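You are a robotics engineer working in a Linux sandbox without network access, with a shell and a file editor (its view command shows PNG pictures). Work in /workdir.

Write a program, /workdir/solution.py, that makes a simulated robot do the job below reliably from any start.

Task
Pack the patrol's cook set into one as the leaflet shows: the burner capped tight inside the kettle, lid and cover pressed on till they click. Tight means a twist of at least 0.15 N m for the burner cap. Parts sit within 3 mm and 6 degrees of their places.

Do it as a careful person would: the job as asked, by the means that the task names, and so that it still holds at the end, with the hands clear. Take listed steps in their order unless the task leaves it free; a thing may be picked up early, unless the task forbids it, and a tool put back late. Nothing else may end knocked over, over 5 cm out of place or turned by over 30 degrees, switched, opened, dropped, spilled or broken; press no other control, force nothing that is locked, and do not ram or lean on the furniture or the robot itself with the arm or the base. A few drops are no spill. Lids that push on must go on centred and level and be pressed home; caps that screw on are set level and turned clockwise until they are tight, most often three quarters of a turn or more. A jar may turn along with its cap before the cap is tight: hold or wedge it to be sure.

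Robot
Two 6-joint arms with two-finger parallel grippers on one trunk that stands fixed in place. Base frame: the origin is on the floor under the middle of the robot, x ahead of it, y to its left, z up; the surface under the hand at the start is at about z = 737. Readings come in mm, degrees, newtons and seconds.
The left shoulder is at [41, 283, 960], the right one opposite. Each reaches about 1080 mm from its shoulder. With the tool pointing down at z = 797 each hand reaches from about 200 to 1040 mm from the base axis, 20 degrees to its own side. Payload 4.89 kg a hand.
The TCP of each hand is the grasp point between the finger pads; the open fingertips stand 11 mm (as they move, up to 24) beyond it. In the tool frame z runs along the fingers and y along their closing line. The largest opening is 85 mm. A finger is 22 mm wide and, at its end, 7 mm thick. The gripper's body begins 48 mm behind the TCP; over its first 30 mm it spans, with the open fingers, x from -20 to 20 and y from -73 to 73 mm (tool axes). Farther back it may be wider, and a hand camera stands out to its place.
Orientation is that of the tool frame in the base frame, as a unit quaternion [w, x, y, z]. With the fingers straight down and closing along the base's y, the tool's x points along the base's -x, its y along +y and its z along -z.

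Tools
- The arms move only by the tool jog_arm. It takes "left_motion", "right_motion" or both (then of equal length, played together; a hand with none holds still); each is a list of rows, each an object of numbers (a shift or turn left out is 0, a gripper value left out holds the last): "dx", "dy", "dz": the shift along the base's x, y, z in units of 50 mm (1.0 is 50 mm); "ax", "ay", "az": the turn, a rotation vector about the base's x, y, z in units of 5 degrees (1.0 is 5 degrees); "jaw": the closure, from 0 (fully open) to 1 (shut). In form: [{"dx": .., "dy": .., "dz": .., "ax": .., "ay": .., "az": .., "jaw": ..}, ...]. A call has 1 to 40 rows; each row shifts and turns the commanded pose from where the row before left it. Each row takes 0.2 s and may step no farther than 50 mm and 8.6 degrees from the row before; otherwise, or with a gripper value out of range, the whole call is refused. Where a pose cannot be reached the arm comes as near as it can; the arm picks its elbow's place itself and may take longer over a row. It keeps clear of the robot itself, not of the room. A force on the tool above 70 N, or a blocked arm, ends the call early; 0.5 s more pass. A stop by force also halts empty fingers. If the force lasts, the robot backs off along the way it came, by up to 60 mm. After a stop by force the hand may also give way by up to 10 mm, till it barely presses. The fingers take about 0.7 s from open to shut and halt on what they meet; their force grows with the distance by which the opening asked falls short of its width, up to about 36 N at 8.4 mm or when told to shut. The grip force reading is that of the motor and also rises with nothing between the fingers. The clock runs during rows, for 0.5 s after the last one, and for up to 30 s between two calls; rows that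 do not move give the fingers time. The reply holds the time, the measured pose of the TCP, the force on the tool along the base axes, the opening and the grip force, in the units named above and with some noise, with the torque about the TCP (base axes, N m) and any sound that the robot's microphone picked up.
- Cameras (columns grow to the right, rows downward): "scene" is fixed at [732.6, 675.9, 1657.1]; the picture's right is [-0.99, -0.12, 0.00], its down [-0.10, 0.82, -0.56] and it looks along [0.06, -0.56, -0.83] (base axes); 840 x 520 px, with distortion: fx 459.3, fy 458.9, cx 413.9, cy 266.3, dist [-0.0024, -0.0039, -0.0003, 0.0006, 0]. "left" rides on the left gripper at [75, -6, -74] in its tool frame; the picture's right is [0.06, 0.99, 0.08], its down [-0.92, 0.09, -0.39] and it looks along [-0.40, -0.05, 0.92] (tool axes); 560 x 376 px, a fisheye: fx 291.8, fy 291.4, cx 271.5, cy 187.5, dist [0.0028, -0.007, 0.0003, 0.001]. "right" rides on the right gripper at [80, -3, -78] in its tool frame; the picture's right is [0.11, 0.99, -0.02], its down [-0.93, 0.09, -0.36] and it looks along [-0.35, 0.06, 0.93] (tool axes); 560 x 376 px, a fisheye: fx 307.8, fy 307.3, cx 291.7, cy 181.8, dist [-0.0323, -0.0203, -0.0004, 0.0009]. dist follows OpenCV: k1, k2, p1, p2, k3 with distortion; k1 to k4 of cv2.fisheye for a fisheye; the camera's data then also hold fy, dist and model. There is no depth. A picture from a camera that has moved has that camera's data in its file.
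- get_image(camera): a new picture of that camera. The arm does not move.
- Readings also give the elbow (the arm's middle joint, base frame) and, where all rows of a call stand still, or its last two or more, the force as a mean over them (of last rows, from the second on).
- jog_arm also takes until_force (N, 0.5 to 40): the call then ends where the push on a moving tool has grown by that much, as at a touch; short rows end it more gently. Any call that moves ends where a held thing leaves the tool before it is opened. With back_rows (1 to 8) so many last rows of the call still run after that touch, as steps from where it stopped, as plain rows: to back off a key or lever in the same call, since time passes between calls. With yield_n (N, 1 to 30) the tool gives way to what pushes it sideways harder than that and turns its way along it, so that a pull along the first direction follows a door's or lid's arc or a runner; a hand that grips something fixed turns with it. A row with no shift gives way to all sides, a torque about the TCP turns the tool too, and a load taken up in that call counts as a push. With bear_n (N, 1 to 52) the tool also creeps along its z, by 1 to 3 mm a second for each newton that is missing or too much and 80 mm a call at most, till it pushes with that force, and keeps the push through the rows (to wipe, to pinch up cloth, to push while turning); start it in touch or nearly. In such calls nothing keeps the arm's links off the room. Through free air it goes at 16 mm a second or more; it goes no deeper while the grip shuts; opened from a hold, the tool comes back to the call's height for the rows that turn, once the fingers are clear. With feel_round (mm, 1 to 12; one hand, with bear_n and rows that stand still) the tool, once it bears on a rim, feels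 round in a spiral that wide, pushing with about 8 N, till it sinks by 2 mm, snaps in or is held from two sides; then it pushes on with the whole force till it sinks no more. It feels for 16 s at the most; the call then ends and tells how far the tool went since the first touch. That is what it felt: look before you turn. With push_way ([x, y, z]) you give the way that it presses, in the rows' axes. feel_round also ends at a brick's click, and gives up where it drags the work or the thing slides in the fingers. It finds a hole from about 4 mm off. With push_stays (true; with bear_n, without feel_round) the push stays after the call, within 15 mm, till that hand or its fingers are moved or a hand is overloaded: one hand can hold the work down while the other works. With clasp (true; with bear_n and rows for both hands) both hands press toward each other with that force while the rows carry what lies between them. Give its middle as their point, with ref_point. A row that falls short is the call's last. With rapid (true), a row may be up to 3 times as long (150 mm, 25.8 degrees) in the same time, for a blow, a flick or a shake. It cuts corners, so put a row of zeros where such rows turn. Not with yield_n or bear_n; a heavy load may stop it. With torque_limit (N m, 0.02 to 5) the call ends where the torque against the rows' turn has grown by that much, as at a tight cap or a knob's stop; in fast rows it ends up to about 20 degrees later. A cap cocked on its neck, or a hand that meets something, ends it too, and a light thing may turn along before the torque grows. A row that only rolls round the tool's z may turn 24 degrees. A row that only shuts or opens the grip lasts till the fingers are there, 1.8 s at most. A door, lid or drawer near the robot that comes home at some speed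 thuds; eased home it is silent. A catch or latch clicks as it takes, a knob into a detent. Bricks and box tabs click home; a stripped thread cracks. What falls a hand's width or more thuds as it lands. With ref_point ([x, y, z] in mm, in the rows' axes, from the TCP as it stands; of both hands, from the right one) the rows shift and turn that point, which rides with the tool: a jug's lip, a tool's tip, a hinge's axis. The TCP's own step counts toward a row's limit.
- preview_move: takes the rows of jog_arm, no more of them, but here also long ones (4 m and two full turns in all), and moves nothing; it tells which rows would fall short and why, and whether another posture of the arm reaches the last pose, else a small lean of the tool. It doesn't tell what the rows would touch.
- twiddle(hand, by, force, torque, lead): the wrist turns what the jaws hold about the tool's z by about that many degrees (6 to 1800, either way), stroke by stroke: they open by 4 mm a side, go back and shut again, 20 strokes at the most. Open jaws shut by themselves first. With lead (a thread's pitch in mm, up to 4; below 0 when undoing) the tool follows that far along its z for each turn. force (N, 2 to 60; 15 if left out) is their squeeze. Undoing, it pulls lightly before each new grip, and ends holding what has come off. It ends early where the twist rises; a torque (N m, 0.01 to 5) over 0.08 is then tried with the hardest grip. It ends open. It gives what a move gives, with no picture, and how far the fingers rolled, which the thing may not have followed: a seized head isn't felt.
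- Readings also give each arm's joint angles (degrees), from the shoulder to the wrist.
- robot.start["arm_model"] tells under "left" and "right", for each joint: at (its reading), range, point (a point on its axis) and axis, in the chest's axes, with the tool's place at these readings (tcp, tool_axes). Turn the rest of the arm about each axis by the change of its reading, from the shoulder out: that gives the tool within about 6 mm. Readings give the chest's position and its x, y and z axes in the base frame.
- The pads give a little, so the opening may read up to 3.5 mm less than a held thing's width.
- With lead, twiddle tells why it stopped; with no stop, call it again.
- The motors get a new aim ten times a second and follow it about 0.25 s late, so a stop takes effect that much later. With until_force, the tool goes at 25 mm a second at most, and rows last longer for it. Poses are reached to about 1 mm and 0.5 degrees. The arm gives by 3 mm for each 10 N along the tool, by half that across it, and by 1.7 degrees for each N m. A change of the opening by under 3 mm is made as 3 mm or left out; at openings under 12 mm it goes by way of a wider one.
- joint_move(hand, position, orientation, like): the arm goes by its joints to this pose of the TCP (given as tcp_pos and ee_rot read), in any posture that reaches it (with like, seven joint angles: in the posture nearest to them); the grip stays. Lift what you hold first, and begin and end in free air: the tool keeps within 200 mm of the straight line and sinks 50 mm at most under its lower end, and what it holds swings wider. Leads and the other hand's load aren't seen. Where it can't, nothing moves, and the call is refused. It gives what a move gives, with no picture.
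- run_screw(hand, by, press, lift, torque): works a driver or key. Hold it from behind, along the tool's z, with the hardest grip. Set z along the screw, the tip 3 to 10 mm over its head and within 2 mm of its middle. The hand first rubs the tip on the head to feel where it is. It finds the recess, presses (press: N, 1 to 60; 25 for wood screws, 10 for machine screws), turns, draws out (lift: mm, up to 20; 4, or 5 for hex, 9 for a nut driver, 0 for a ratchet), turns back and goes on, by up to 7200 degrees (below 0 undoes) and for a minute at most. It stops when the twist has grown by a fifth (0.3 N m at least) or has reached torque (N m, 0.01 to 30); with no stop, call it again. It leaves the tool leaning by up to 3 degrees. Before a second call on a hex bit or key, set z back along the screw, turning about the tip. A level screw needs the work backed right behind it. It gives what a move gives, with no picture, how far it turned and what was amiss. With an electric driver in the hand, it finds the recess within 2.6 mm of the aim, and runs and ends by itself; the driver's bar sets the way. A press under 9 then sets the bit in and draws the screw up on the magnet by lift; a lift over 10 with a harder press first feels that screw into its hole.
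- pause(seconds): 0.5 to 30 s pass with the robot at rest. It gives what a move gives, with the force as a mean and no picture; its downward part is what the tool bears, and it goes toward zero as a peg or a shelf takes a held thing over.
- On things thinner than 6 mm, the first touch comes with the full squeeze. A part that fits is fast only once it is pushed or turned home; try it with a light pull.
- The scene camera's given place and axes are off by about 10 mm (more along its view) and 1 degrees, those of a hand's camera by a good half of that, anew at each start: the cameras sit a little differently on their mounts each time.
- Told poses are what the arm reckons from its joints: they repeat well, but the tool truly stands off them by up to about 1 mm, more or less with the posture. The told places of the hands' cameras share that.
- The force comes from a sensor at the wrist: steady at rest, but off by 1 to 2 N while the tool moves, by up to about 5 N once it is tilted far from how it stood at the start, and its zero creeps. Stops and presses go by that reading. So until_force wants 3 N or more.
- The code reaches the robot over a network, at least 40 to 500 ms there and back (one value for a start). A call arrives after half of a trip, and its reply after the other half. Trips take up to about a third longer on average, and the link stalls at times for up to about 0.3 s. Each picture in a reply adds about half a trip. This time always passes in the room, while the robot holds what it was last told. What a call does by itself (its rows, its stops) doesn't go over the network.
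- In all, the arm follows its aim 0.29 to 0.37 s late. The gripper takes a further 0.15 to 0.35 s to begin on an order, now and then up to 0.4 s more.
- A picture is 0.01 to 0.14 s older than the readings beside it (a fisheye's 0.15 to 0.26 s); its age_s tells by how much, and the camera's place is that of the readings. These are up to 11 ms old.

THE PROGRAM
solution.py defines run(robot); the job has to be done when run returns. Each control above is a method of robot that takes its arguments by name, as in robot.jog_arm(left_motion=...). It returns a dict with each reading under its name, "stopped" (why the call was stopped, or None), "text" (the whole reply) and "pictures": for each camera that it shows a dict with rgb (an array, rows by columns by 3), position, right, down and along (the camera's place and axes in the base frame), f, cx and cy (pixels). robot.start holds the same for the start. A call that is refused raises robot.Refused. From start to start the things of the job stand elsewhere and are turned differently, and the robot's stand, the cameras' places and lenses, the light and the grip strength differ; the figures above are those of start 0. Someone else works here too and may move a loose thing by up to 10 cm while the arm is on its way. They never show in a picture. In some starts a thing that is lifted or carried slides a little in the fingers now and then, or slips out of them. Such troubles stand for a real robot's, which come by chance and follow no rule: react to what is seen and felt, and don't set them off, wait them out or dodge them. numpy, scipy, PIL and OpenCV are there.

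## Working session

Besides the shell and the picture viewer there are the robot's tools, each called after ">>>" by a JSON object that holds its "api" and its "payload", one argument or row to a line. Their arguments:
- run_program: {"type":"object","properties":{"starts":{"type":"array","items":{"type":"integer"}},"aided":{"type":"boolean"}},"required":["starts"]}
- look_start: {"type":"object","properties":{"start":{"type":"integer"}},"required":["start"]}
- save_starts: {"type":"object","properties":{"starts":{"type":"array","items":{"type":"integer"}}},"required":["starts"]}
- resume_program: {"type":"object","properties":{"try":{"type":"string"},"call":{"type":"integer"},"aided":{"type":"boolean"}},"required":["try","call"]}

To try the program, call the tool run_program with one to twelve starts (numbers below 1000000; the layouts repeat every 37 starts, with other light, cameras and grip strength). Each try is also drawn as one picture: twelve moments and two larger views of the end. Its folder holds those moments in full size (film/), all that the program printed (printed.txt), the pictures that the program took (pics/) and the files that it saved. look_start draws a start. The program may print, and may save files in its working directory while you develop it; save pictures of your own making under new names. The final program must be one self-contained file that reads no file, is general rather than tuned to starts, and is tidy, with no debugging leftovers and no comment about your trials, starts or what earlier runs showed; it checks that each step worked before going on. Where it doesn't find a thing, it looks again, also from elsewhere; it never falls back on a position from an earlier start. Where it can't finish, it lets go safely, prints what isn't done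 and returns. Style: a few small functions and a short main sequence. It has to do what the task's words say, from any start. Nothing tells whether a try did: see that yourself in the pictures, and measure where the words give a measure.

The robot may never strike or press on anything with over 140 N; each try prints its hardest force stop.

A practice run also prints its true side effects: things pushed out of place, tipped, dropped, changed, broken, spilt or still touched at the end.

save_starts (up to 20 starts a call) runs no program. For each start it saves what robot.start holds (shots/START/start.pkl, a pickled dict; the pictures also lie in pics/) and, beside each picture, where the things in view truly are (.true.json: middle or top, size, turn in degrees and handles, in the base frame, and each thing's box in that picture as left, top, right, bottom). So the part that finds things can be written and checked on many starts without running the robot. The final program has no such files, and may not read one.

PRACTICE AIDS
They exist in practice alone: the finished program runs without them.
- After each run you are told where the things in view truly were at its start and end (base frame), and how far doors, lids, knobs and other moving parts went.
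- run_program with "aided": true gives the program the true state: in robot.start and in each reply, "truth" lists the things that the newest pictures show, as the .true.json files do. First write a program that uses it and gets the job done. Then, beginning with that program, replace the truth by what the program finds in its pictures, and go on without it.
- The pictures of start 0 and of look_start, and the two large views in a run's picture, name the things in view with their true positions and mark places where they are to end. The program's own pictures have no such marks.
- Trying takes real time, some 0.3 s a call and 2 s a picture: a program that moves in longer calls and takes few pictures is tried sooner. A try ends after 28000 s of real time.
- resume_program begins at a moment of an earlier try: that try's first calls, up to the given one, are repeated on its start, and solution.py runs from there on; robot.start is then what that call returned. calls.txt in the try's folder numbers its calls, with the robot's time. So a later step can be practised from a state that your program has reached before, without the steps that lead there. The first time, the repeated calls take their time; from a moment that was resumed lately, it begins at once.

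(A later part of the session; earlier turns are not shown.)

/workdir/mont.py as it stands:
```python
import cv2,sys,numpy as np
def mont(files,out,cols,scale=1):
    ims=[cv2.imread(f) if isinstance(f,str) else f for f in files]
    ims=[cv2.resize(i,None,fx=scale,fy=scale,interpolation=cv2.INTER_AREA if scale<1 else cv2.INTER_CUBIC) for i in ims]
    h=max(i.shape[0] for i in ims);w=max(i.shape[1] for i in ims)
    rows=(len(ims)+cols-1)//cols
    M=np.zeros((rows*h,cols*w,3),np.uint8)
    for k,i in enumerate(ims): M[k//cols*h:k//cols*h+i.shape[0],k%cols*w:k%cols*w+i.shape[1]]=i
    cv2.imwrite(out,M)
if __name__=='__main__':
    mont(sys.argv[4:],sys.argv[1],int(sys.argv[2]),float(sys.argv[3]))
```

>>> {"api": "run_program", "payload": {
  "starts": [0],
  "aided": true
}}

```text
start 0: the program ran to its end; ended at 67 s after 48 calls; force stops 0; side effects: none; picture: runs/004_start0/film.png
truly, at the start (base frame, mm): cooker stand middle [830.0, -123.0, 762.0], turned 174.0 degrees; large billy middle [593.0, -305.0, 764.0], turned -10.0 degrees; medium billy middle [785.0, -321.0, 766.0], turned 9.0 degrees; small billy middle [608.0, -480.0, 768.0], turned -108.0 degrees; camp kettle middle [685.0, 145.0, 768.0], turned 54.0 degrees; spirit burner middle [810.0, 271.0, 750.0], turned 155.0 degrees; flame ring middle [607.0, 44.0, 746.0], turned 73.0 degrees; simmer ring middle [651.0, 293.0, 744.0], turned -120.0 degrees; burner cap middle [634.0, -87.0, 747.0], turned 114.0 degrees; camp kettle lid middle [864.0, 445.0, 749.0], turned -135.0 degrees; cooker cover middle [897.0, 126.0, 775.0], turned -99.0 degrees
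truly, at the end (base frame, mm): cooker stand middle [830.0, -123.0, 762.0], turned 174.0 degrees; large billy middle [593.0, -305.0, 764.0], turned -10.0 degrees; medium billy middle [785.0, -321.0, 766.0], turned 9.0 degrees; small billy middle [608.0, -480.0, 768.0], turned -108.0 degrees; camp kettle middle [685.0, 145.0, 768.0], turned 54.0 degrees; spirit burner middle [810.0, 271.0, 750.0], turned 155.0 degrees; flame ring middle [607.0, 44.0, 746.0], turned 73.0 degrees; simmer ring middle [651.0, 293.0, 744.0], turned -120.0 degrees; burner cap middle [634.0, -87.0, 747.0], turned 114.0 degrees; camp kettle lid middle [864.0, 445.0, 749.0], turned -135.0 degrees; cooker cover middle [897.0, 126.0, 775.0], turned -99.0 degrees; cook set leaflet middle [1095.0, -106.0, 866.0], turned -110.0 degrees
, 90.0, 8.1]
left_elbow: [190.0, 395.0, 1363.9]
right_tcp_pos: [449.8, -600.3, 1079.8]
right_ee_rot: [0.001, -0.002, 1.0, 0.002]
right_ft_force: [-0.2, -0.1, -0.3]
right_torque: [0.03, -0.02, -0.01]
right_finger_gap: 85.3
right_grip_force: 0.0
right_joint angles: [-43.1, -10.9, 0.0, 109.0, 98.1, 89.8, -43.3]
right_elbow: [6.0, -359.9, 1376.9]
right joints allow a turn about the tool's z of: [210.0, -130.0]
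chest position: [-0.1, -0.2, 959.9]
chest axes: [[1.0, -0.0001, 0.0001], [0.0001, 1.0, 0.0], [-0.0001, 0.0, 1.0]]
left [ 850  -40 1020] -> [850.6, -38.9, 1020.8] None [] 6.0
left [ 930 -130  990] -> [914.8, -113.4, 994.5] None [] 8.2
left [930   0 990] -> [929.9, -1.1, 989.1] None [] 11.2
left [930 100 990] -> [930.1, 100.2, 989.9] None [] 13.2
left [930 100 920] -> [929.6, 99.8, 920.6] None [] 15.1
left [930   0 920] -> [930.1, 0.1, 919.2] None [] 17.1
left [ 930 -130  920] -> [929.3, -114.5, 920.2] None [] 19.5
taken dict_keys(['stopped', 'text', 'taken', 'truth', 'pictures'])
left [ 800    0 1000] -> [799.8, -0.0, 1000.6] None [] 22.0
left [715. 145. 880.] -> [715.0, 144.9, 879.5] None [] 24.0
left [715. 145. 833.] -> [714.9, 144.8, 833.5] None [] 25.4
left [715. 145. 880.] -> [714.8, 144.9, 880.1] None [] 27.3
left [840. 271. 880.] -> [840.2, 271.4, 879.5] None [] 29.1
left [840. 271. 798.] -> [839.8, 270.7, 797.8] None [] 30.4
left [840. 271. 880.] -> [840.4, 270.7, 880.7] None [] 32.3
left [637.  44. 880.] -> [636.2, 44.0, 879.4] None [] 34.9
left [637.  44. 790.] -> [637.3, 44.1, 790.4] None [] 36.2
left [637.  44. 880.] -> [636.9, 44.0, 880.0] None [] 38.1
left [681. 293. 880.] -> [681.4, 293.3, 879.5] None [] 40.3
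left [681. 293. 786.] -> [680.8, 293.1, 786.4] None [] 41.9
left [681. 293. 880.] -> [681.4, 293.1, 879.8] None [] 43.9
left [664. -87. 880.] -> [664.1, -87.3, 879.9] None [] 46.8
left [664. -87. 792.] -> [664.2, -87.0, 792.1] None [] 48.2
left [664. -87. 880.] -> [664.2, -86.9, 879.8] None [] 50.1
left [894. 445. 880.] -> [893.9, 445.2, 879.6] None [] 53.8
left [894. 445. 795.] -> [894.6, 444.1, 796.0] None [] 55.2
left [894. 445. 880.] -> [893.3, 445.3, 879.0] None [] 57.0
left [927. 126. 880.] -> [925.1, 132.6, 879.4] None [] 60.0
left [927. 126. 848.] -> [927.0, 126.5, 848.8] None [] 61.1
left [927. 126. 880.] -> [925.3, 126.4, 879.3] None [] 62.8
left [ 860. -123.  880.] -> [925.1, 126.5, 879.1] None [] 64.0
left [ 860. -123.  821.] -> [909.1, 75.0, 866.1] None [] 65.4
left [ 860. -123.  880.] -> [902.5, 56.2, 867.8] None [] 67.0
```

```bash
cd /workdir; ls runs/004_start0 runs/004_start0/pics; head -c 3000 runs/004_start0/printed.txt; cat runs/004_start0/calls.txt | head -20;  python3 mont.py v/a.png 2 1.6 $(ls runs/004_start0/pics/*left.png | sed -n '2,7p')
```

```text
runs/004_start0:
calls.txt
film
film.png
pics
printed.txt
solution.py

runs/004_start0/pics:
000_left.json
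000_left.png
000_right.json
000_right.png
000_scene.json
000_scene.png
004_left.json
004_left.png
006_left.json
006_left.png
009_left.json
009_left.png
011_left.json
011_left.png
013_left.json
013_left.png
016_left.json
016_left.png
018_left.json
018_left.png
023_left.json
023_left.png
028_left.json
028_left.png
033_left.json
033_left.png
038_left.json
038_left.png
043_left.json
043_left.png
048_left.json
048_left.png
053_left.json
053_left.png
058_left.json
058_left.png
[{'name': 'cooker stand', 'centre': [830.0, -123.0, 762.0], 'size': [168.0, 166.0, 49.0], 'yaw': 174.0, 'tilt': 0, 'foot_top_z': [737.0, 786.0]}, {'name': 'large billy', 'centre': [593.0, -305.0, 764.0], 'size': [156.0, 155.0, 53.0], 'yaw': -10.0, 'tilt': 0, 'foot_top_z': [737.0, 790.0]}, {'name': 'medium billy', 'centre': [785.0, -321.0, 766.0], 'size': [145.0, 143.0, 57.0], 'yaw': 9.0, 'tilt': 0, 'foot_top_z': [737.0, 794.0]}, {'name': 'small billy', 'centre': [608.0, -480.0, 768.0], 'size': [133.0, 131.0, 61.0], 'yaw': -108.0, 'tilt': 0, 'foot_top_z': [737.0, 798.0]}, {'name': 'camp kettle', 'centre': [685.0, 145.0, 768.0], 'size': [121.0, 121.0, 61.0], 'yaw': 54.0, 'tilt': 0, 'foot_top_z': [737.0, 798.0]}, {'name': 'spirit burner', 'centre': [810.0, 271.0, 750.0], 'size': [49.0, 49.0, 25.0], 'yaw': 155.0, 'tilt': 0, 'foot_top_z': [737.0, 763.0]}, {'name': 'flame ring', 'centre': [607.0, 44.0, 746.0], 'size': [33.0, 32.0, 18.0], 'yaw': 73.0, 'tilt': 0, 'foot_top_z': [737.0, 755.0]}, {'name': 'simmer ring', 'centre': [651.0, 293.0, 744.0], 'size': [57.0, 55.0, 14.0], 'yaw': -120.0, 'tilt': 0, 'foot_top_z': [737.0, 751.0]}, {'name': 'burner cap', 'centre': [634.0, -87.0, 747.0], 'size': [49.0, 48.0, 20.0], 'yaw': 114.0, 'tilt': 0, 'foot_top_z': [737.0, 757.0]}, {'name': 'camp kettle lid', 'centre': [864.0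, 445.0, 749.0], 'size': [97.0, 97.0, 22.0], 'yaw': -135.0, 'tilt': 0, 'foot_top_z': [737.0, 760.0]}, {'name': 'cooker cover', 'centre': [897.0, 126.0, 775.0], 'size': [175.0, 175.0, 76.0], 'yaw': -99.0, 'tilt': 0, 'foot_top_z': [737.0, 813.0]}]
right [ 450 -600 1080] -> [449.8, -600.3, 1079.8] None [] 2.7
time: 2.7
left_tcp_pos: [655.5, 200.4, 1068.6]
left_ee_rot: [0.0, 0.0, 1.0, 0.0]
left_ft_force: [0.1, -0.3, -0.5]
left_torque: [0.03, 0.01, -0.01]
left_finger_gap: 85.3
left_grip_force: 0.1
left_joint angles: [8.1, 18.1, 0.0, 79.8, 97.9, 90.0, 8.1]
left_elbow: [190.0, 395.0, 1363.9]
right_tcp_pos: [449.8, -600.3, 1079.8]
right_ee_rot: [0.001, -0.002, 1.0, 0.002]
right_ft_force: [-0.2, -0.1, -0.3]
right_torque: [0.03, -0.02, -0.01]
right_finger_gap: 85.3
right_grip_force: 0.0
right_joint angles: [-43.1, -10.9, 0.0, 109.0, 98.1, 89.8, -43.3]
right_elbow: [6.0, -359.9, 1376.9]
right joints allow a turn about the tool's z of: [210.0, -130.0]
chest position: [-0.1, -0.2, 959.9]
chest axes: [[1.0, -0.0001, 0.0001], [0.0001, 1.0, 0.0], [-0.0001, 0.0, 1.0]]
left [ 850  -40 1020] -> [850.6, -38.9, 1020.8] None [] 6.0
left [ 930 -130  990] -> [914.8, -113.4, 994.5] None [] 8.2
left [930   0 990] -> [929.9, -1.1, 989.1] None [] 11.2
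left [930 100 990] -> [930.1, 100.2, 989.9] None [] 13.2
left [930 100 920] -> [929.6, 99.8, 920.6] None [] 15.1
left [930   0 920] -> [930.1, 0.1, 919.2] None [] 17.1
left [ 930 -130  920] -> [929.3, -114.5, 920.2] None [] 19.5
taken dict_keys(['stopped', 'text', 'taken', 'truth', 'pictures'])
left [ 800    0 1000] -> [799.8, -0.0, 1000.6] None [] 22.0
left [715. 145. 880.] -> [715.0, 144.9, 879.5] None [] 24.0
left [715. 141 2.7 s jog_arm
2 6.0 s jog_arm
3 6.3 s get_image
4 8.2 s jog_arm
5 8.4 s get_image
6 11.2 s jog_arm
7 11.5 s get_image
8 13.2 s jog_arm
9 13.5 s get_image
10 15.1 s jog_arm
11 15.4 s get_image
12 17.1 s jog_arm
13 17.4 s get_image
14 19.5 s jog_arm
15 19.8 s get_image
16 22.0 s jog_arm
17 24.0 s jog_arm
18 25.4 s jog_arm
19 25.7 s get_image
20 27.3 s jog_arm
```

View /workdir/v/a.png

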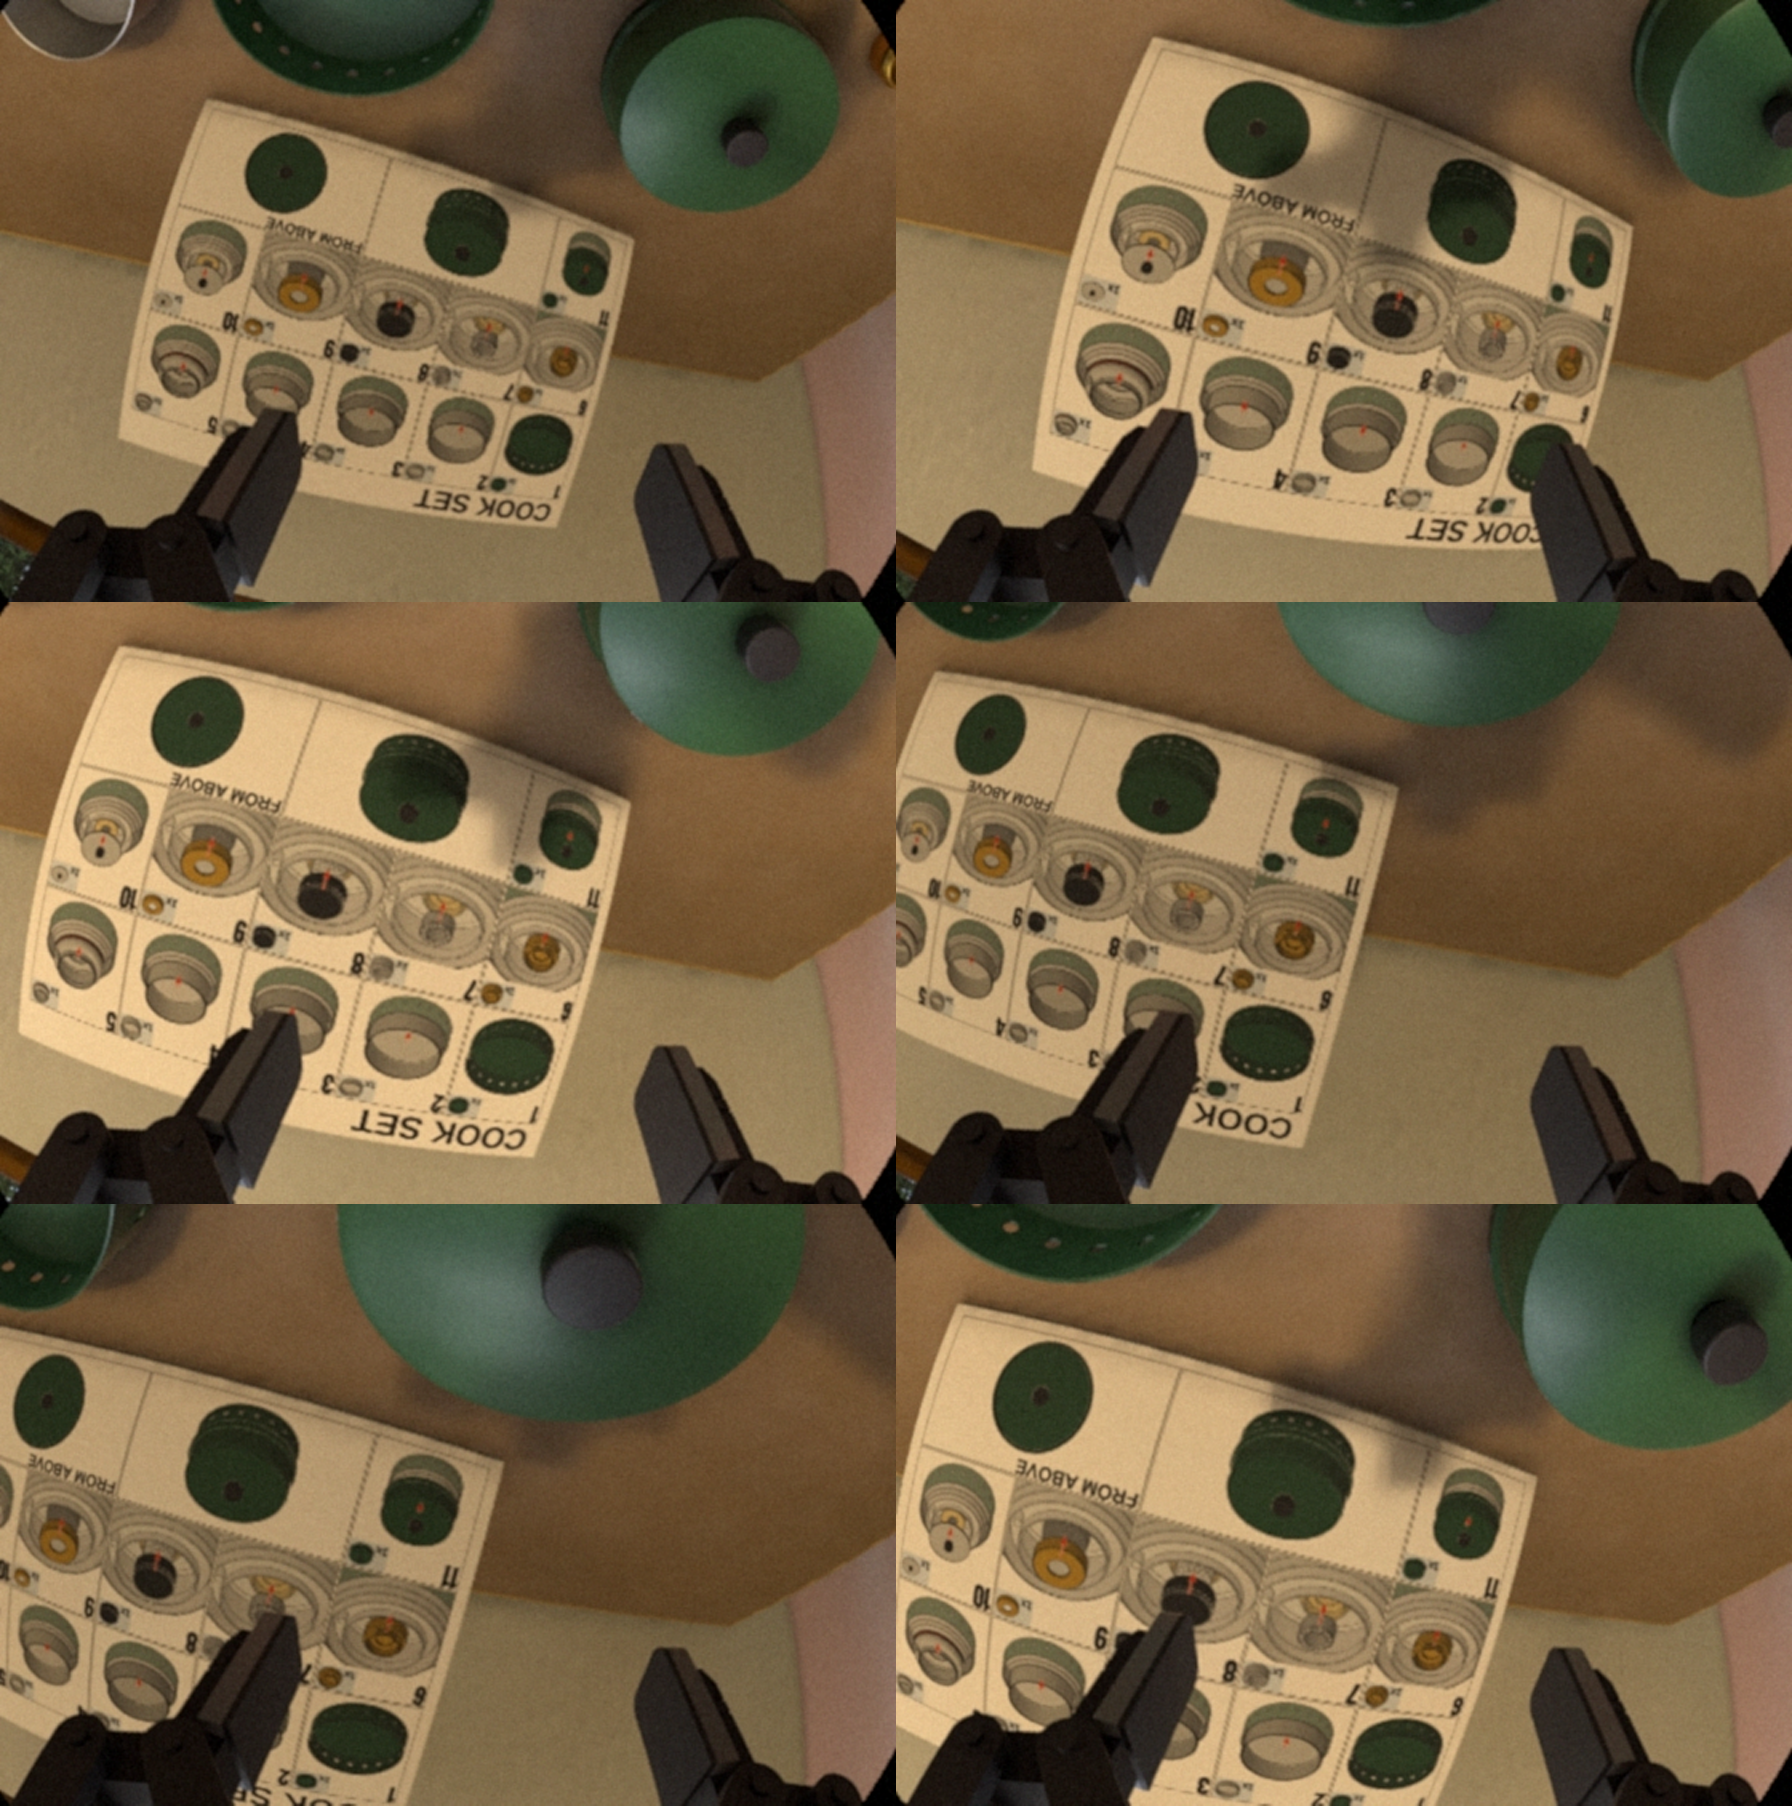

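View /workdir/runs/004_start0/film.png

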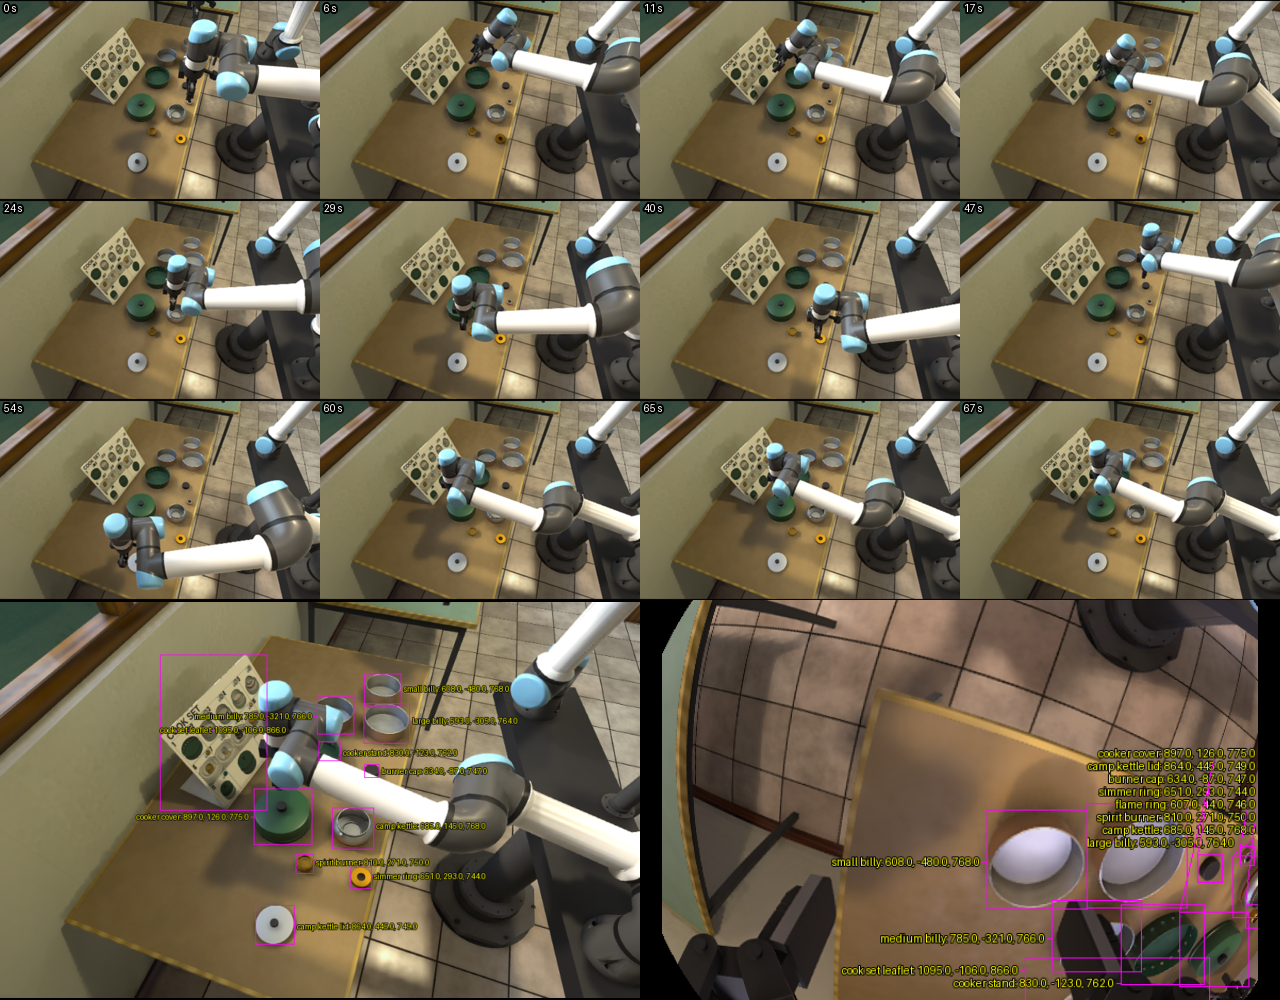

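```bash
cd /workdir; python3 mont.py v/a.png 2 1.6 $(ls runs/004_start0/pics/*left.png | sed -n '9,14p')
```

```text
(no output)
```

View /workdir/v/a.png

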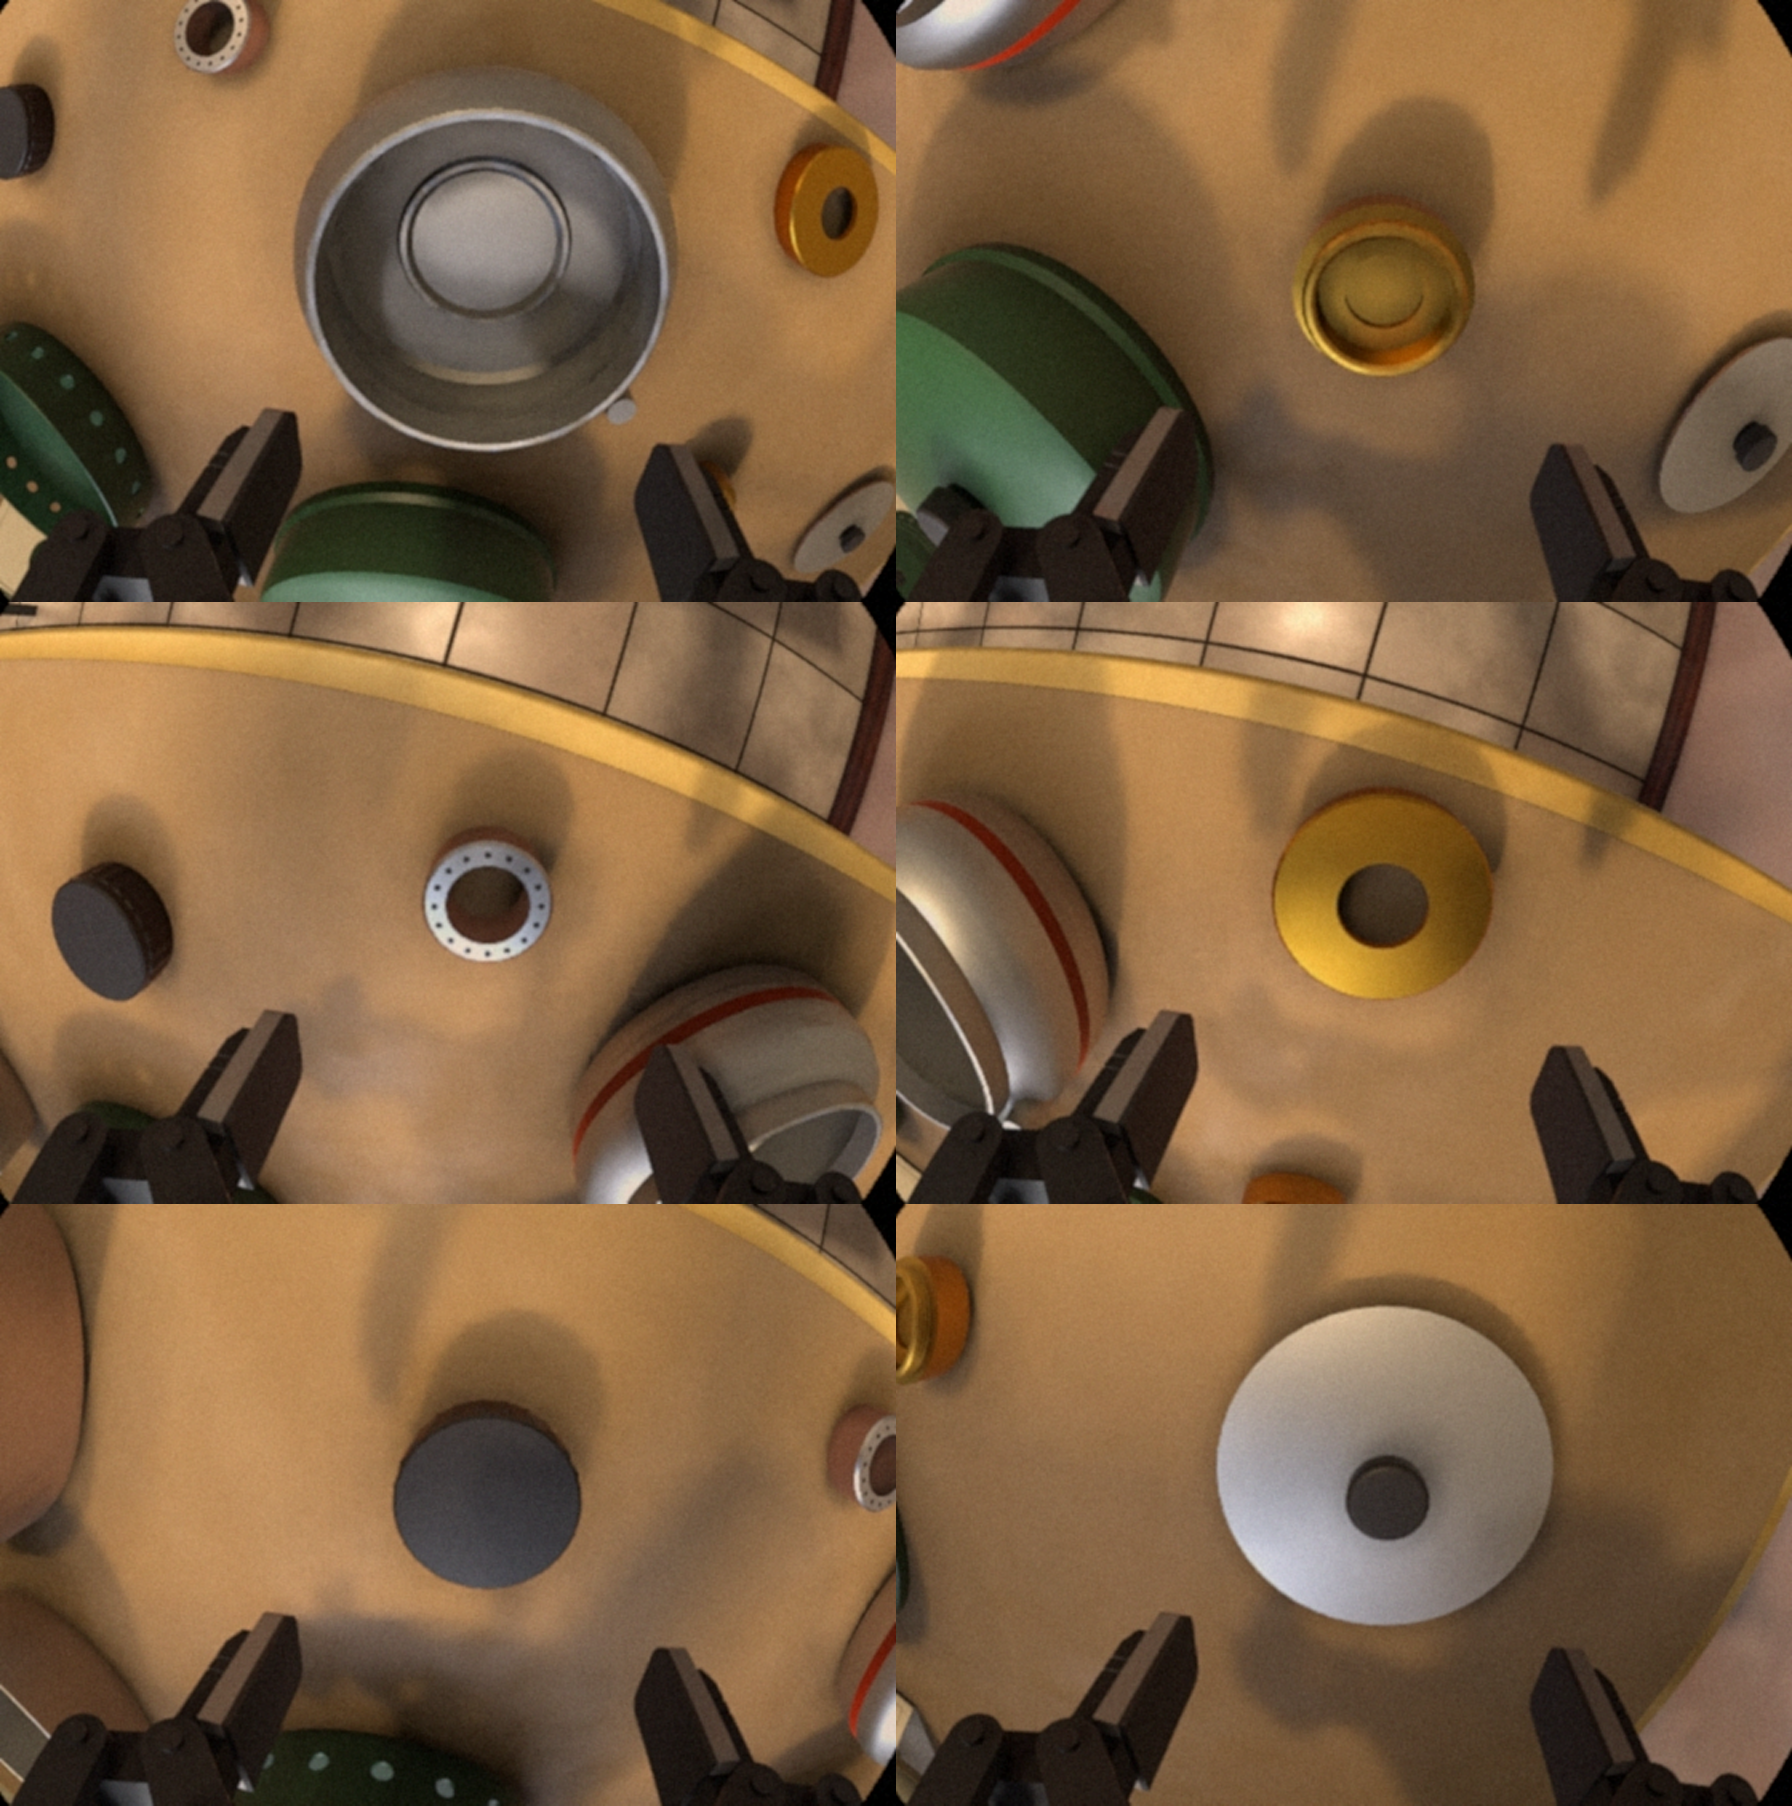

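```bash
cd /workdir; cat > truth.py <<'E'
import json,os,numpy as np
def truth(s):
    s=s%37; th={}
    for c in ['scene','left','right']:
        for t in json.load(open(f'/workdir/shots/{s}/pics/000_{c}.true.json'))['things']: th[t['name']]=t
    return th
FULL=dict(stand='cooker stand',large='large billy',medium='medium billy',small='small billy',kettle='camp kettle',burner='spirit burner',flame='flame ring',cap='burner cap',simmer='simmer ring',lid='camp kettle lid',cover='cooker cover')
E
cat > tab2.py <<'E'
from truth import *
print('   '+' '.join(f'{k:>9}' for k in FULL))
for s in range(37):
    T=truth(s); o=[]
    for k,n in FULL.items():
        c=T[n]['centre']; dl=np.hypot(c[0]-60,c[1]-420); dr=np.hypot(c[0]-60,c[1]+420)
        o.append(f'{dl:4.0f}/{dr:4.0f}' if k=='stand' else f"{'L' if dl<dr else 'R'}{min(dl,dr):4.0f}{'*' if min(dl,dr)>905 else ' '}{'b' if max(dl,dr)<905 else ' '}  ")
    print(f'{s:2d}',' '.join(o))
S=np.array([[truth(s)[n]['size'] for n in FULL.values()] for s in range(37)])
sc=S.reshape(37,-1).sum(1); sc/= (sc.max()+sc.min())/2
print(np.round(np.sort(sc),3))
for i,k in enumerate(FULL): print(k,np.round((S[:,i]/sc[:,None]).mean(0),2),np.round((S[:,i]/sc[:,None]).std(0),2))
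g=[]
for s in range(37):
    T=truth(s); L=list(FULL.items())
    for i,(a,n) in enumerate(L):
        for b,m in L[:i]: g.append((round(np.hypot(*(np.array(T[n]['centre'])-T[m]['centre'])[:2])-T[n]['size'][0]/2-T[m]['size'][0]/2),s,a,b))
print(sorted(g)[:25])
E
python3 tab2.py
```

```text
       stand     large    medium     small    kettle    burner     flame       cap    simmer       lid     cover
 0  942/ 825 R 545 b   R 732     R 551     L 683 b   L 765     L 664 b   R 664 b   L 604     L 804     L 887    
 1 1024/ 781 R 716 b   R 737     R 513     R 642     L 593 b   R 635 b   R 866     L 743 b   L 890     L 886 b  
 2  942/ 757 R 689     R 516     L 684 b   R 618     R 611 b   L 983*    L 602 b   R 534 b   L 700     L 816 b  
 3  811/ 878 R 868     R 748     R 609 b   L 552 b   L 532     L 651 b   R 676 b   L 502     L 637     L 680    
 4  857/ 899 R 647 b   R 855     L 813     L 605 b   L 673 b   L 601     R 722 b   L 635     L 793     R 748    
 5  866/1029 L 613 b   R 746 b   R 792     L 735     L 454     L 725 b   L 552     L 777 b   L 664     R 933*   
 6  828/ 874 R 822     R 629     R 617 b   L 571 b   L 526     L 606 b   L 656     L 701 b   L 806     L 730    
 7  925/ 881 R 824     L 930*    R 641     L 731     L 752     L 761 b   L 903     L 639     L 780     R 710    
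 8  889/ 816 L 902     R 632     R 719     R 810     R 705 b   L 971*    L 583     L 769     L 670     L 728 b  
 9 1066/ 878 R 835 b   L1003*    R 772     R 689     L 904     R 754 b   L 801     R 996*    L 879     R 883    
10  988/ 887 L 766     R 662     L 920*    R 635     R 728 b   R 797 b   L 689     L 763     L 925*    R 852    
11  921/ 955 R 891     R 839     R 720     L 638 b   L 587     L 795 b   L 613     R 674 b   L 821     L 811    
12  818/ 776 R 789     R 773     R 613 b   L 547 b   L 496     L 654 b   R 655 b   L 685 b   L 687     L 775    
13  703/ 860 L 535 b   R 891     R 638 b   R 785     L 647 b   L 469     L 565 b   L 484     L 600     L 687    
14  789/ 895 R 721     R 819     R 643 b   L 527 b   L 429     L 623 b   L 467 b   R 667 b   L 664     L 669    
15  811/ 847 R 819     R 639     L 595 b   R 671 b   L 473     R 670 b   L 585     L 841     L 661     L 729    
16  819/ 823 R 739     R 533     R 578 b   L 775     L 568     L 624     L 644 b   L 646 b   L 811     L 586 b  
17  909/ 900 R 883     L 673 b   R 699     R 757     L 733 b   R 690 b   L 732     R 742 b   L 894     L 805    
18  954/ 897 R 793     R 553     R 648     L 720 b   L 669     R 759 b   L 786     R 706 b   L 939*    L 945*   
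19  793/ 796 R 787     R 705     R 573 b   L 575 b   L 648 b   L 457     L 523     L 526     L 652     L 762    
20  964/ 985 R 819     L 659 b   R 889     R 712     L 829     L 602     L 561     R 716 b   L 849     L 858    
21  922/ 786 R 765     L 706 b   R 524     R 585     L 694 b   R 645 b   L 743     R 623 b   L 884     L 845    
22  821/ 934 R 910*    R 727     R 722 b   L 726     L 496     L 440     L 696 b   L 566     L 636     L 594 b  
23  985/ 745 R 720 b   R 534     R 567     R 747     R 602 b   L 756 b   L 696 b   R 560 b   L 913*    R 888    
24  973/ 809 R 646     R 803     R 743 b   R 616     L 712     L 712 b   L 682     R 636 b   L 874     L 870    
25  900/ 884 R 846     R 671     L 711 b   R 692     L 814     L 749     R 709 b   L 659     L 920*    L 903    
26 1066/ 861 R 774 b   R 810     R1014*    R 657     R 711     L 742     R 707     L 852     L 911*    R 671    
27  874/ 841 L 827     R 836     R 609     R 648 b   L 602     R 715 b   L 620     R 646 b   L 901     L 653 b  
28  823/ 851 R 931*    L 660 b   R 739     L 825     L 647     R 705 b   L 663 b   L 685     L 860     R 706    
29  903/ 957 R 656     R 858     R 847     L 649     L 594     L 664     L 743 b   L 602     L 872     L 843    
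30  910/ 810 L 903     R 713     R 536 b   R 634     L 711     L 888     L 752 b   R 653 b   L 851     L 695 b  
31  831/ 876 R 617     R 806     R 611 b   L 558 b   L 498     L 628     L 743 b   L 616 b   L 750     L 715    
32  841/ 902 R 746     R 761     R 587 b   L 581 b   R 648 b   R 709 b   L 560     L 560     L 683     L 731    
33  903/ 844 R 567     L 710 b   R 626     R 807     R 692 b   R 677 b   L 683     L 637     L 783     L 876    
34  802/ 949 R 955*    R 765     R 739 b   L 575     L 475     L 915*    L 661 b   L 484     L 616     L 750    
35  896/ 924 R 764 b   R 933*    R 833     L 834     L 707     L 752 b   L 566     R 770 b   L 830     L 662    
36 1003/ 854 R 607     R 774     R 773     L 773 b   L 718     L 870 b   R 655 b   L 858     L 776     L 998*   
[0.962 0.962 0.963 0.964 0.965 0.966 0.967 0.967 0.969 0.97  0.976 0.979
 0.979 0.979 0.979 0.981 0.984 0.985 0.996 1.    1.001 1.003 1.003 1.004
 1.005 1.008 1.01  1.011 1.016 1.02  1.025 1.027 1.028 1.029 1.032 1.038
 1.038]
stand [165.5  163.85  48.03] [0.26 0.34 0.3 ]
large [153.98 152.4   51.89] [0.29 0.28 0.23]
medium [142.51 140.96  55.86] [0.3  0.3  0.26]
small [130.88 129.57  59.64] [0.27 0.3  0.33]
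kettle [119.38 119.38  59.64] [0.29 0.29 0.33]
burner [48.03 48.03 25.03] [0.3  0.3  0.29]
flame [32.83 31.01 17.37] [0.27 0.26 0.27]
cap [48.03 47.1  19.63] [0.3  0.32 0.23]
simmer [55.86 54.39 13.51] [0.26 0.34 0.27]
lid [95.27 95.27 22.07] [0.26 0.26 0.31]
cover [172.76 172.76  74.58] [0.32 0.32 0.27]
[(15, 35, 'simmer', 'large'), (16, 1, 'cover', 'large'), (16, 15, 'kettle', 'large'), (17, 8, 'lid', 'cap'), (18, 11, 'cap', 'burner'), (18, 12, 'cap', 'flame'), (18, 15, 'large', 'stand'), (18, 24, 'medium', 'large'), (18, 30, 'cover', 'cap'), (19, 23, 'cover', 'large'), (19, 27, 'cover', 'large'), (19, 31, 'cap', 'stand'), (19, 33, 'cover', 'medium'), (20, 17, 'large', 'stand'), (21, 13, 'cover', 'large'), (21, 25, 'simmer', 'small'), (21, 29, 'small', 'stand'), (22, 4, 'cap', 'large'), (22, 17, 'cover', 'cap'), (22, 17, 'simmer', 'flame'), (22, 23, 'cover', 'lid'), (22, 31, 'cover', 'lid'), (23, 2, 'cover', 'small'), (23, 21, 'cover', 'medium'), (24, 26, 'kettle', 'medium')]
```

```bash
cd /workdir; mkdir -p exp; cat > exp/lib.py <<'E'
import numpy as np, pickle, cv2, os
from scipy.spatial.transform import Rotation as Rot
DOWN=Rot.from_quat([0,1,0,0])
def rz(a): return Rot.from_euler('z',a,degrees=True)
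FULL=dict(stand='cooker stand',large='large billy',medium='medium billy',small='small billy',kettle='camp kettle',burner='spirit burner',flame='flame ring',cap='burner cap',simmer='simmer ring',lid='camp kettle lid',cover='cooker cover')
class R:
    def __init__(s,robot):
        s.r=robot; s.s=robot.start; s.T={}; s.up(s.s); s.n=0
    def up(s,g):
        inv={v:k for k,v in FULL.items()}
        for t in g.get('truth') or []: s.T[inv.get(t['name'],t['name'])]=t
    def pose(s,h):
        q=s.s[h+'_ee_rot']; return np.array(s.s[h+'_tcp_pos']),Rot.from_quat([q[1],q[2],q[3],q[0]])
    def show(s,h,tag=''):
        g=s.s; extra=[l for l in g['text'].split('\n') if not l.startswith(('left','right','chest','time'))]
        print(f"{g['time']:6.1f}",tag,h,g[h+'_tcp_pos'],'F',g[h+'_ft_force'],'T',g[h+'_torque'],'gap',g[h+'_finger_gap'],g[h+'_grip_force'],g['stopped'],extra)
    def jog(s,h,rows,tag='',**k):
        s.s=s.r.jog_arm(**{h+'_motion':rows},**k); s.show(h,tag); return s.s
    def move(s,h,p,rot=None,jaw=None,step=45,still=0,**k):
        p0,r0=s.pose(h); d=np.array(p)-p0; w=np.degrees((rot*r0.inv()).as_rotvec()) if rot is not None else np.zeros(3)
        n=int(min(40-still,max(1,np.ceil(np.linalg.norm(d)/step),np.ceil(np.linalg.norm(w)/8))))
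        row=dict(zip(['dx','dy','dz','ax','ay','az'],map(float,list(d/n/50)+list(w/n/5))))
        if jaw is not None: row['jaw']=jaw
        return s.jog(h,[row]*n+[{'dx':0}]*still,tag=str(np.round(p,1)),**k)
    def jaw(s,h,j): return s.jog(h,[{'jaw':float(j)},{'dx':0},{'dx':0}],tag=f'jaw {j:.2f}')
    def pic(s,c):
        g=s.r.get_image(camera=c); s.up(g); return g['pictures'][c]
    def tell(s,*ns):
        for n in ns: print('   TRUE',n,{k:v for k,v in s.T[n].items() if k!='name'})
E
cat > exp/e1.py <<'E'
def run(robot):
    r=R(robot); h='left'; print(os.getcwd(), os.path.exists('/workdir/truth.py'))
    for n in FULL: r.tell(n)
    for j in [0.1,0.2,0.3,0.4,0.5,0.6,0.7,0.8,0.85,0.9,0.95,1]: r.jaw(h,j)
    for i in range(3): r.jog(h,[{'dx':0}])
    r.jog(h,[{'dx':0.9}]*2); r.jog(h,[{'dx':0}]); r.jog(h,[{'dx':0}])
    r.jog(h,[{'dx':-0.9}]*2); r.jog(h,[{'dx':0.9}]*2); r.jog(h,[{'dx':-0.9}]*2); r.jog(h,[{'dx':0}]*3)
    for i in range(4): r.jog(h,[{'dx':0.01}])
    print(robot.preview_move(left_motion=[{'dx':12}]))
    c=np.array(r.T['burner']['centre']); tz=r.T['burner']['foot_top_z'][0]
    p=c+[90,40,0]
    for j in [1,0.7,0.4,0]:
        r.move(h,[p[0],p[1],tz+40],DOWN,jaw=j,still=3)
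        r.move(h,[p[0],p[1],tz],DOWN,step=2,until_force=4)
        r.jog(h,[{'dx':0}]*3)
    r.move(h,[p[0],p[1],tz+150],DOWN,jaw=1)
    r.move('right',[500,-500,1050],DOWN)
    for n in ['kettle','burner','stand','small']:
        c=np.array(r.T[n]['centre'])
        r.move(h,[c[0],c[1],tz+150],DOWN)
        r.move(h,[c[0],c[1],tz+85],DOWN)
        r.move(h,[c[0],c[1],tz+10],DOWN,step=2,until_force=4)
        r.jog(h,[{'dx':0}]*3,tag=n)
        r.move(h,[c[0],c[1],tz+150],DOWN)
    c=np.array(r.T['stand']['centre']); rad=r.T['stand']['size'][0]/2-2; top=r.T['stand']['foot_top_z'][1]
    r.move(h,[c[0],c[1]+rad,tz+150],DOWN,jaw=0.7)
    r.move(h,[c[0],c[1]+rad,top-2],DOWN,until_force=6)
    r.jaw(h,1); r.pic(h)
    r.move(h,[c[0],c[1]+rad,top+20],DOWN,until_force=15,still=3); r.pic(h); r.tell('stand')
    r.move(h,[c[0],c[1]+rad,top+110],DOWN,until_force=15,still=3); r.pic(h); r.tell('stand')
    r.move(h,[p[0]+60,p[1]+rad+90,top+110],DOWN,still=3); r.pic(h); r.tell('stand')
    r.move(h,[p[0]+60,p[1]+rad+90,top-10],DOWN,until_force=4,still=3); r.pic(h); r.tell('stand')
    r.jaw(h,0.7)
    r.move(h,[p[0]+60,p[1]+rad+90,top+110],DOWN)
E
cat exp/lib.py exp/e1.py > solution.py
```

```text
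(no output)
```

>>> {"api": "run_program", "payload": {
  "starts": [16],
  "aided": true
}}

```text
start 16: the program ran to its end; ended at 145 s after 75 calls; force stops 0; side effects: cook stand hangs over the edge; picture: runs/005_start16/film.png
truly, at the start (base frame, mm): cooker stand middle [765.0, 4.0, 762.0], turned -100.0 degrees; large billy middle [776.0, -236.0, 764.0], turned -5.0 degrees; medium billy middle [584.0, -323.0, 766.0], turned -6.0 degrees; small billy middle [557.0, -125.0, 768.0], turned -152.0 degrees; camp kettle middle [820.0, 266.0, 768.0], turned 55.0 degrees; spirit burner middle [611.0, 559.0, 750.0], turned -156.0 degrees; flame ring middle [681.0, 363.0, 746.0], turned 0.0 degrees; simmer ring middle [614.0, 88.0, 744.0], turned -139.0 degrees; burner cap middle [557.0, 10.0, 747.0], turned -167.0 degrees; camp kettle lid middle [871.0, 420.0, 748.0], turned -96.0 degrees; cooker cover middle [620.0, 246.0, 776.0], turned 174.0 degrees
truly, at the end (base frame, mm): cooker stand middle [762.0, 689.0, 762.0], turned -99.0 degrees; large billy middle [776.0, -236.0, 764.0], turned -5.0 degrees; medium billy middle [584.0, -323.0, 766.0], turned -6.0 degrees; small billy middle [557.0, -126.0, 768.0], turned -152.0 degrees; camp kettle middle [821.0, 266.0, 768.0], turned 55.0 degrees; spirit burner middle [611.0, 559.0, 750.0], turned -156.0 degrees; simmer ring middle [614.0, 88.0, 744.0], turned -139.0 degrees; burner cap middle [557.0, 10.0, 747.0], turned -167.0 degrees; camp kettle lid middle [871.0, 420.0, 748.0], turned -96.0 degrees; cooker cover middle [620.0, 246.0, 776.0], turned 174.0 degrees
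]
 113.0 [ 557. -125.  747.] left [557.2, -125.2, 764.5] F [0.3, -0.1, 1.0] T [-0.01, 0.03, 0.02] gap 0.0 54.0 stopped in row 32 (left hand): the force on the tool changed by as much as was asked; the commanded pose now lies on the row's line, as far along as the tool got ["stopped in row 32 (left hand): the force on the tool changed by as much as was asked; the commanded pose now lies on the row's line, as far along as the tool got"]
 114.3 small left [557.3, -125.2, 764.5] F [0.0, -0.2, 0.7] T [0.04, 0.01, 0.02] gap 0.0 53.9 None []
 115.6 [ 557. -125.  887.] left [556.7, -124.0, 887.0] F [0.0, -0.8, -0.5] T [0.12, 0.0, 0.0] gap 0.0 54.2 None []
 117.7 [765.  88. 887.] left [765.4, 87.9, 886.4] F [-0.1, -0.3, -0.2] T [0.06, -0.03, 0.01] gap 26.1 0.0 None []
 122.4 [765.  88. 785.] left [765.1, 87.8, 785.6] F [-0.1, -0.4, 0.7] T [0.06, -0.01, 0.01] gap 26.1 0.1 None []
 124.5 jaw 1.00 left [765.2, 87.9, 785.6] F [0.3, 0.1, 0.0] T [-0.05, 0.12, 0.03] gap 2.3 86.0 None []
 126.8 [765.  88. 807.] left [764.8, 88.0, 806.9] F [0.1, -0.5, -2.6] T [0.27, 0.03, 0.0] gap 2.3 86.3 None []
   TRUE stand {'centre': [767.0, 4.0, 783.0], 'size': [172.0, 170.0, 50.0], 'yaw': -99.0, 'tilt': 0, 'foot_top_z': [758.0, 809.0]}
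 131.7 [765.  88. 897.] left [765.1, 87.9, 896.5] F [-0.6, -0.6, -2.5] T [0.28, -0.09, 0.0] gap 2.3 86.8 None []
   TRUE stand {'centre': [767.0, 4.0, 872.0], 'size': [172.0, 170.0, 50.0], 'yaw': -99.0, 'tilt': 1, 'foot_top_z': [846.0, 898.0]}
 136.3 [761. 773. 897.] left [760.6, 772.4, 896.4] F [0.4, -0.3, -2.3] T [0.22, 0.06, 0.0] gap 2.3 86.2 None []
   TRUE stand {'centre': [762.0, 689.0, 872.0], 'size': [172.0, 170.0, 50.0], 'yaw': -99.0, 'tilt': 1, 'foot_top_z': [846.0, 898.0]}
 141.8 [761. 773. 777.] left [760.2, 773.3, 785.7] F [0.0, -0.2, -1.1] T [0.17, -0.07, 0.02] gap 2.3 86.1 stopped in row 4 (left hand): the force on the tool changed by as much as was asked; the commanded pose now lies on the row's line, as far along as the tool got ["stopped in row 4 (left hand): the force on the tool changed by as much as was asked; the commanded pose now lies on the row's line, as far along as the tool got"]
   TRUE stand {'centre': [762.0, 689.0, 762.0], 'size': [172.0, 170.0, 50.0], 'yaw': -99.0, 'tilt': 0, 'foot_top_z': [737.0, 788.0]}
 143.8 jaw 0.70 left [760.0, 773.6, 785.8] F [0.2, -0.1, -0.4] T [0.02, 0.03, 0.02] gap 26.1 0.0 None []
 145.1 [761. 773. 897.] left [761.4, 772.8, 897.4] F [0.2, -0.8, -0.8] T [0.13, 0.02, 0.01] gap 26.1 0.1 None []
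```

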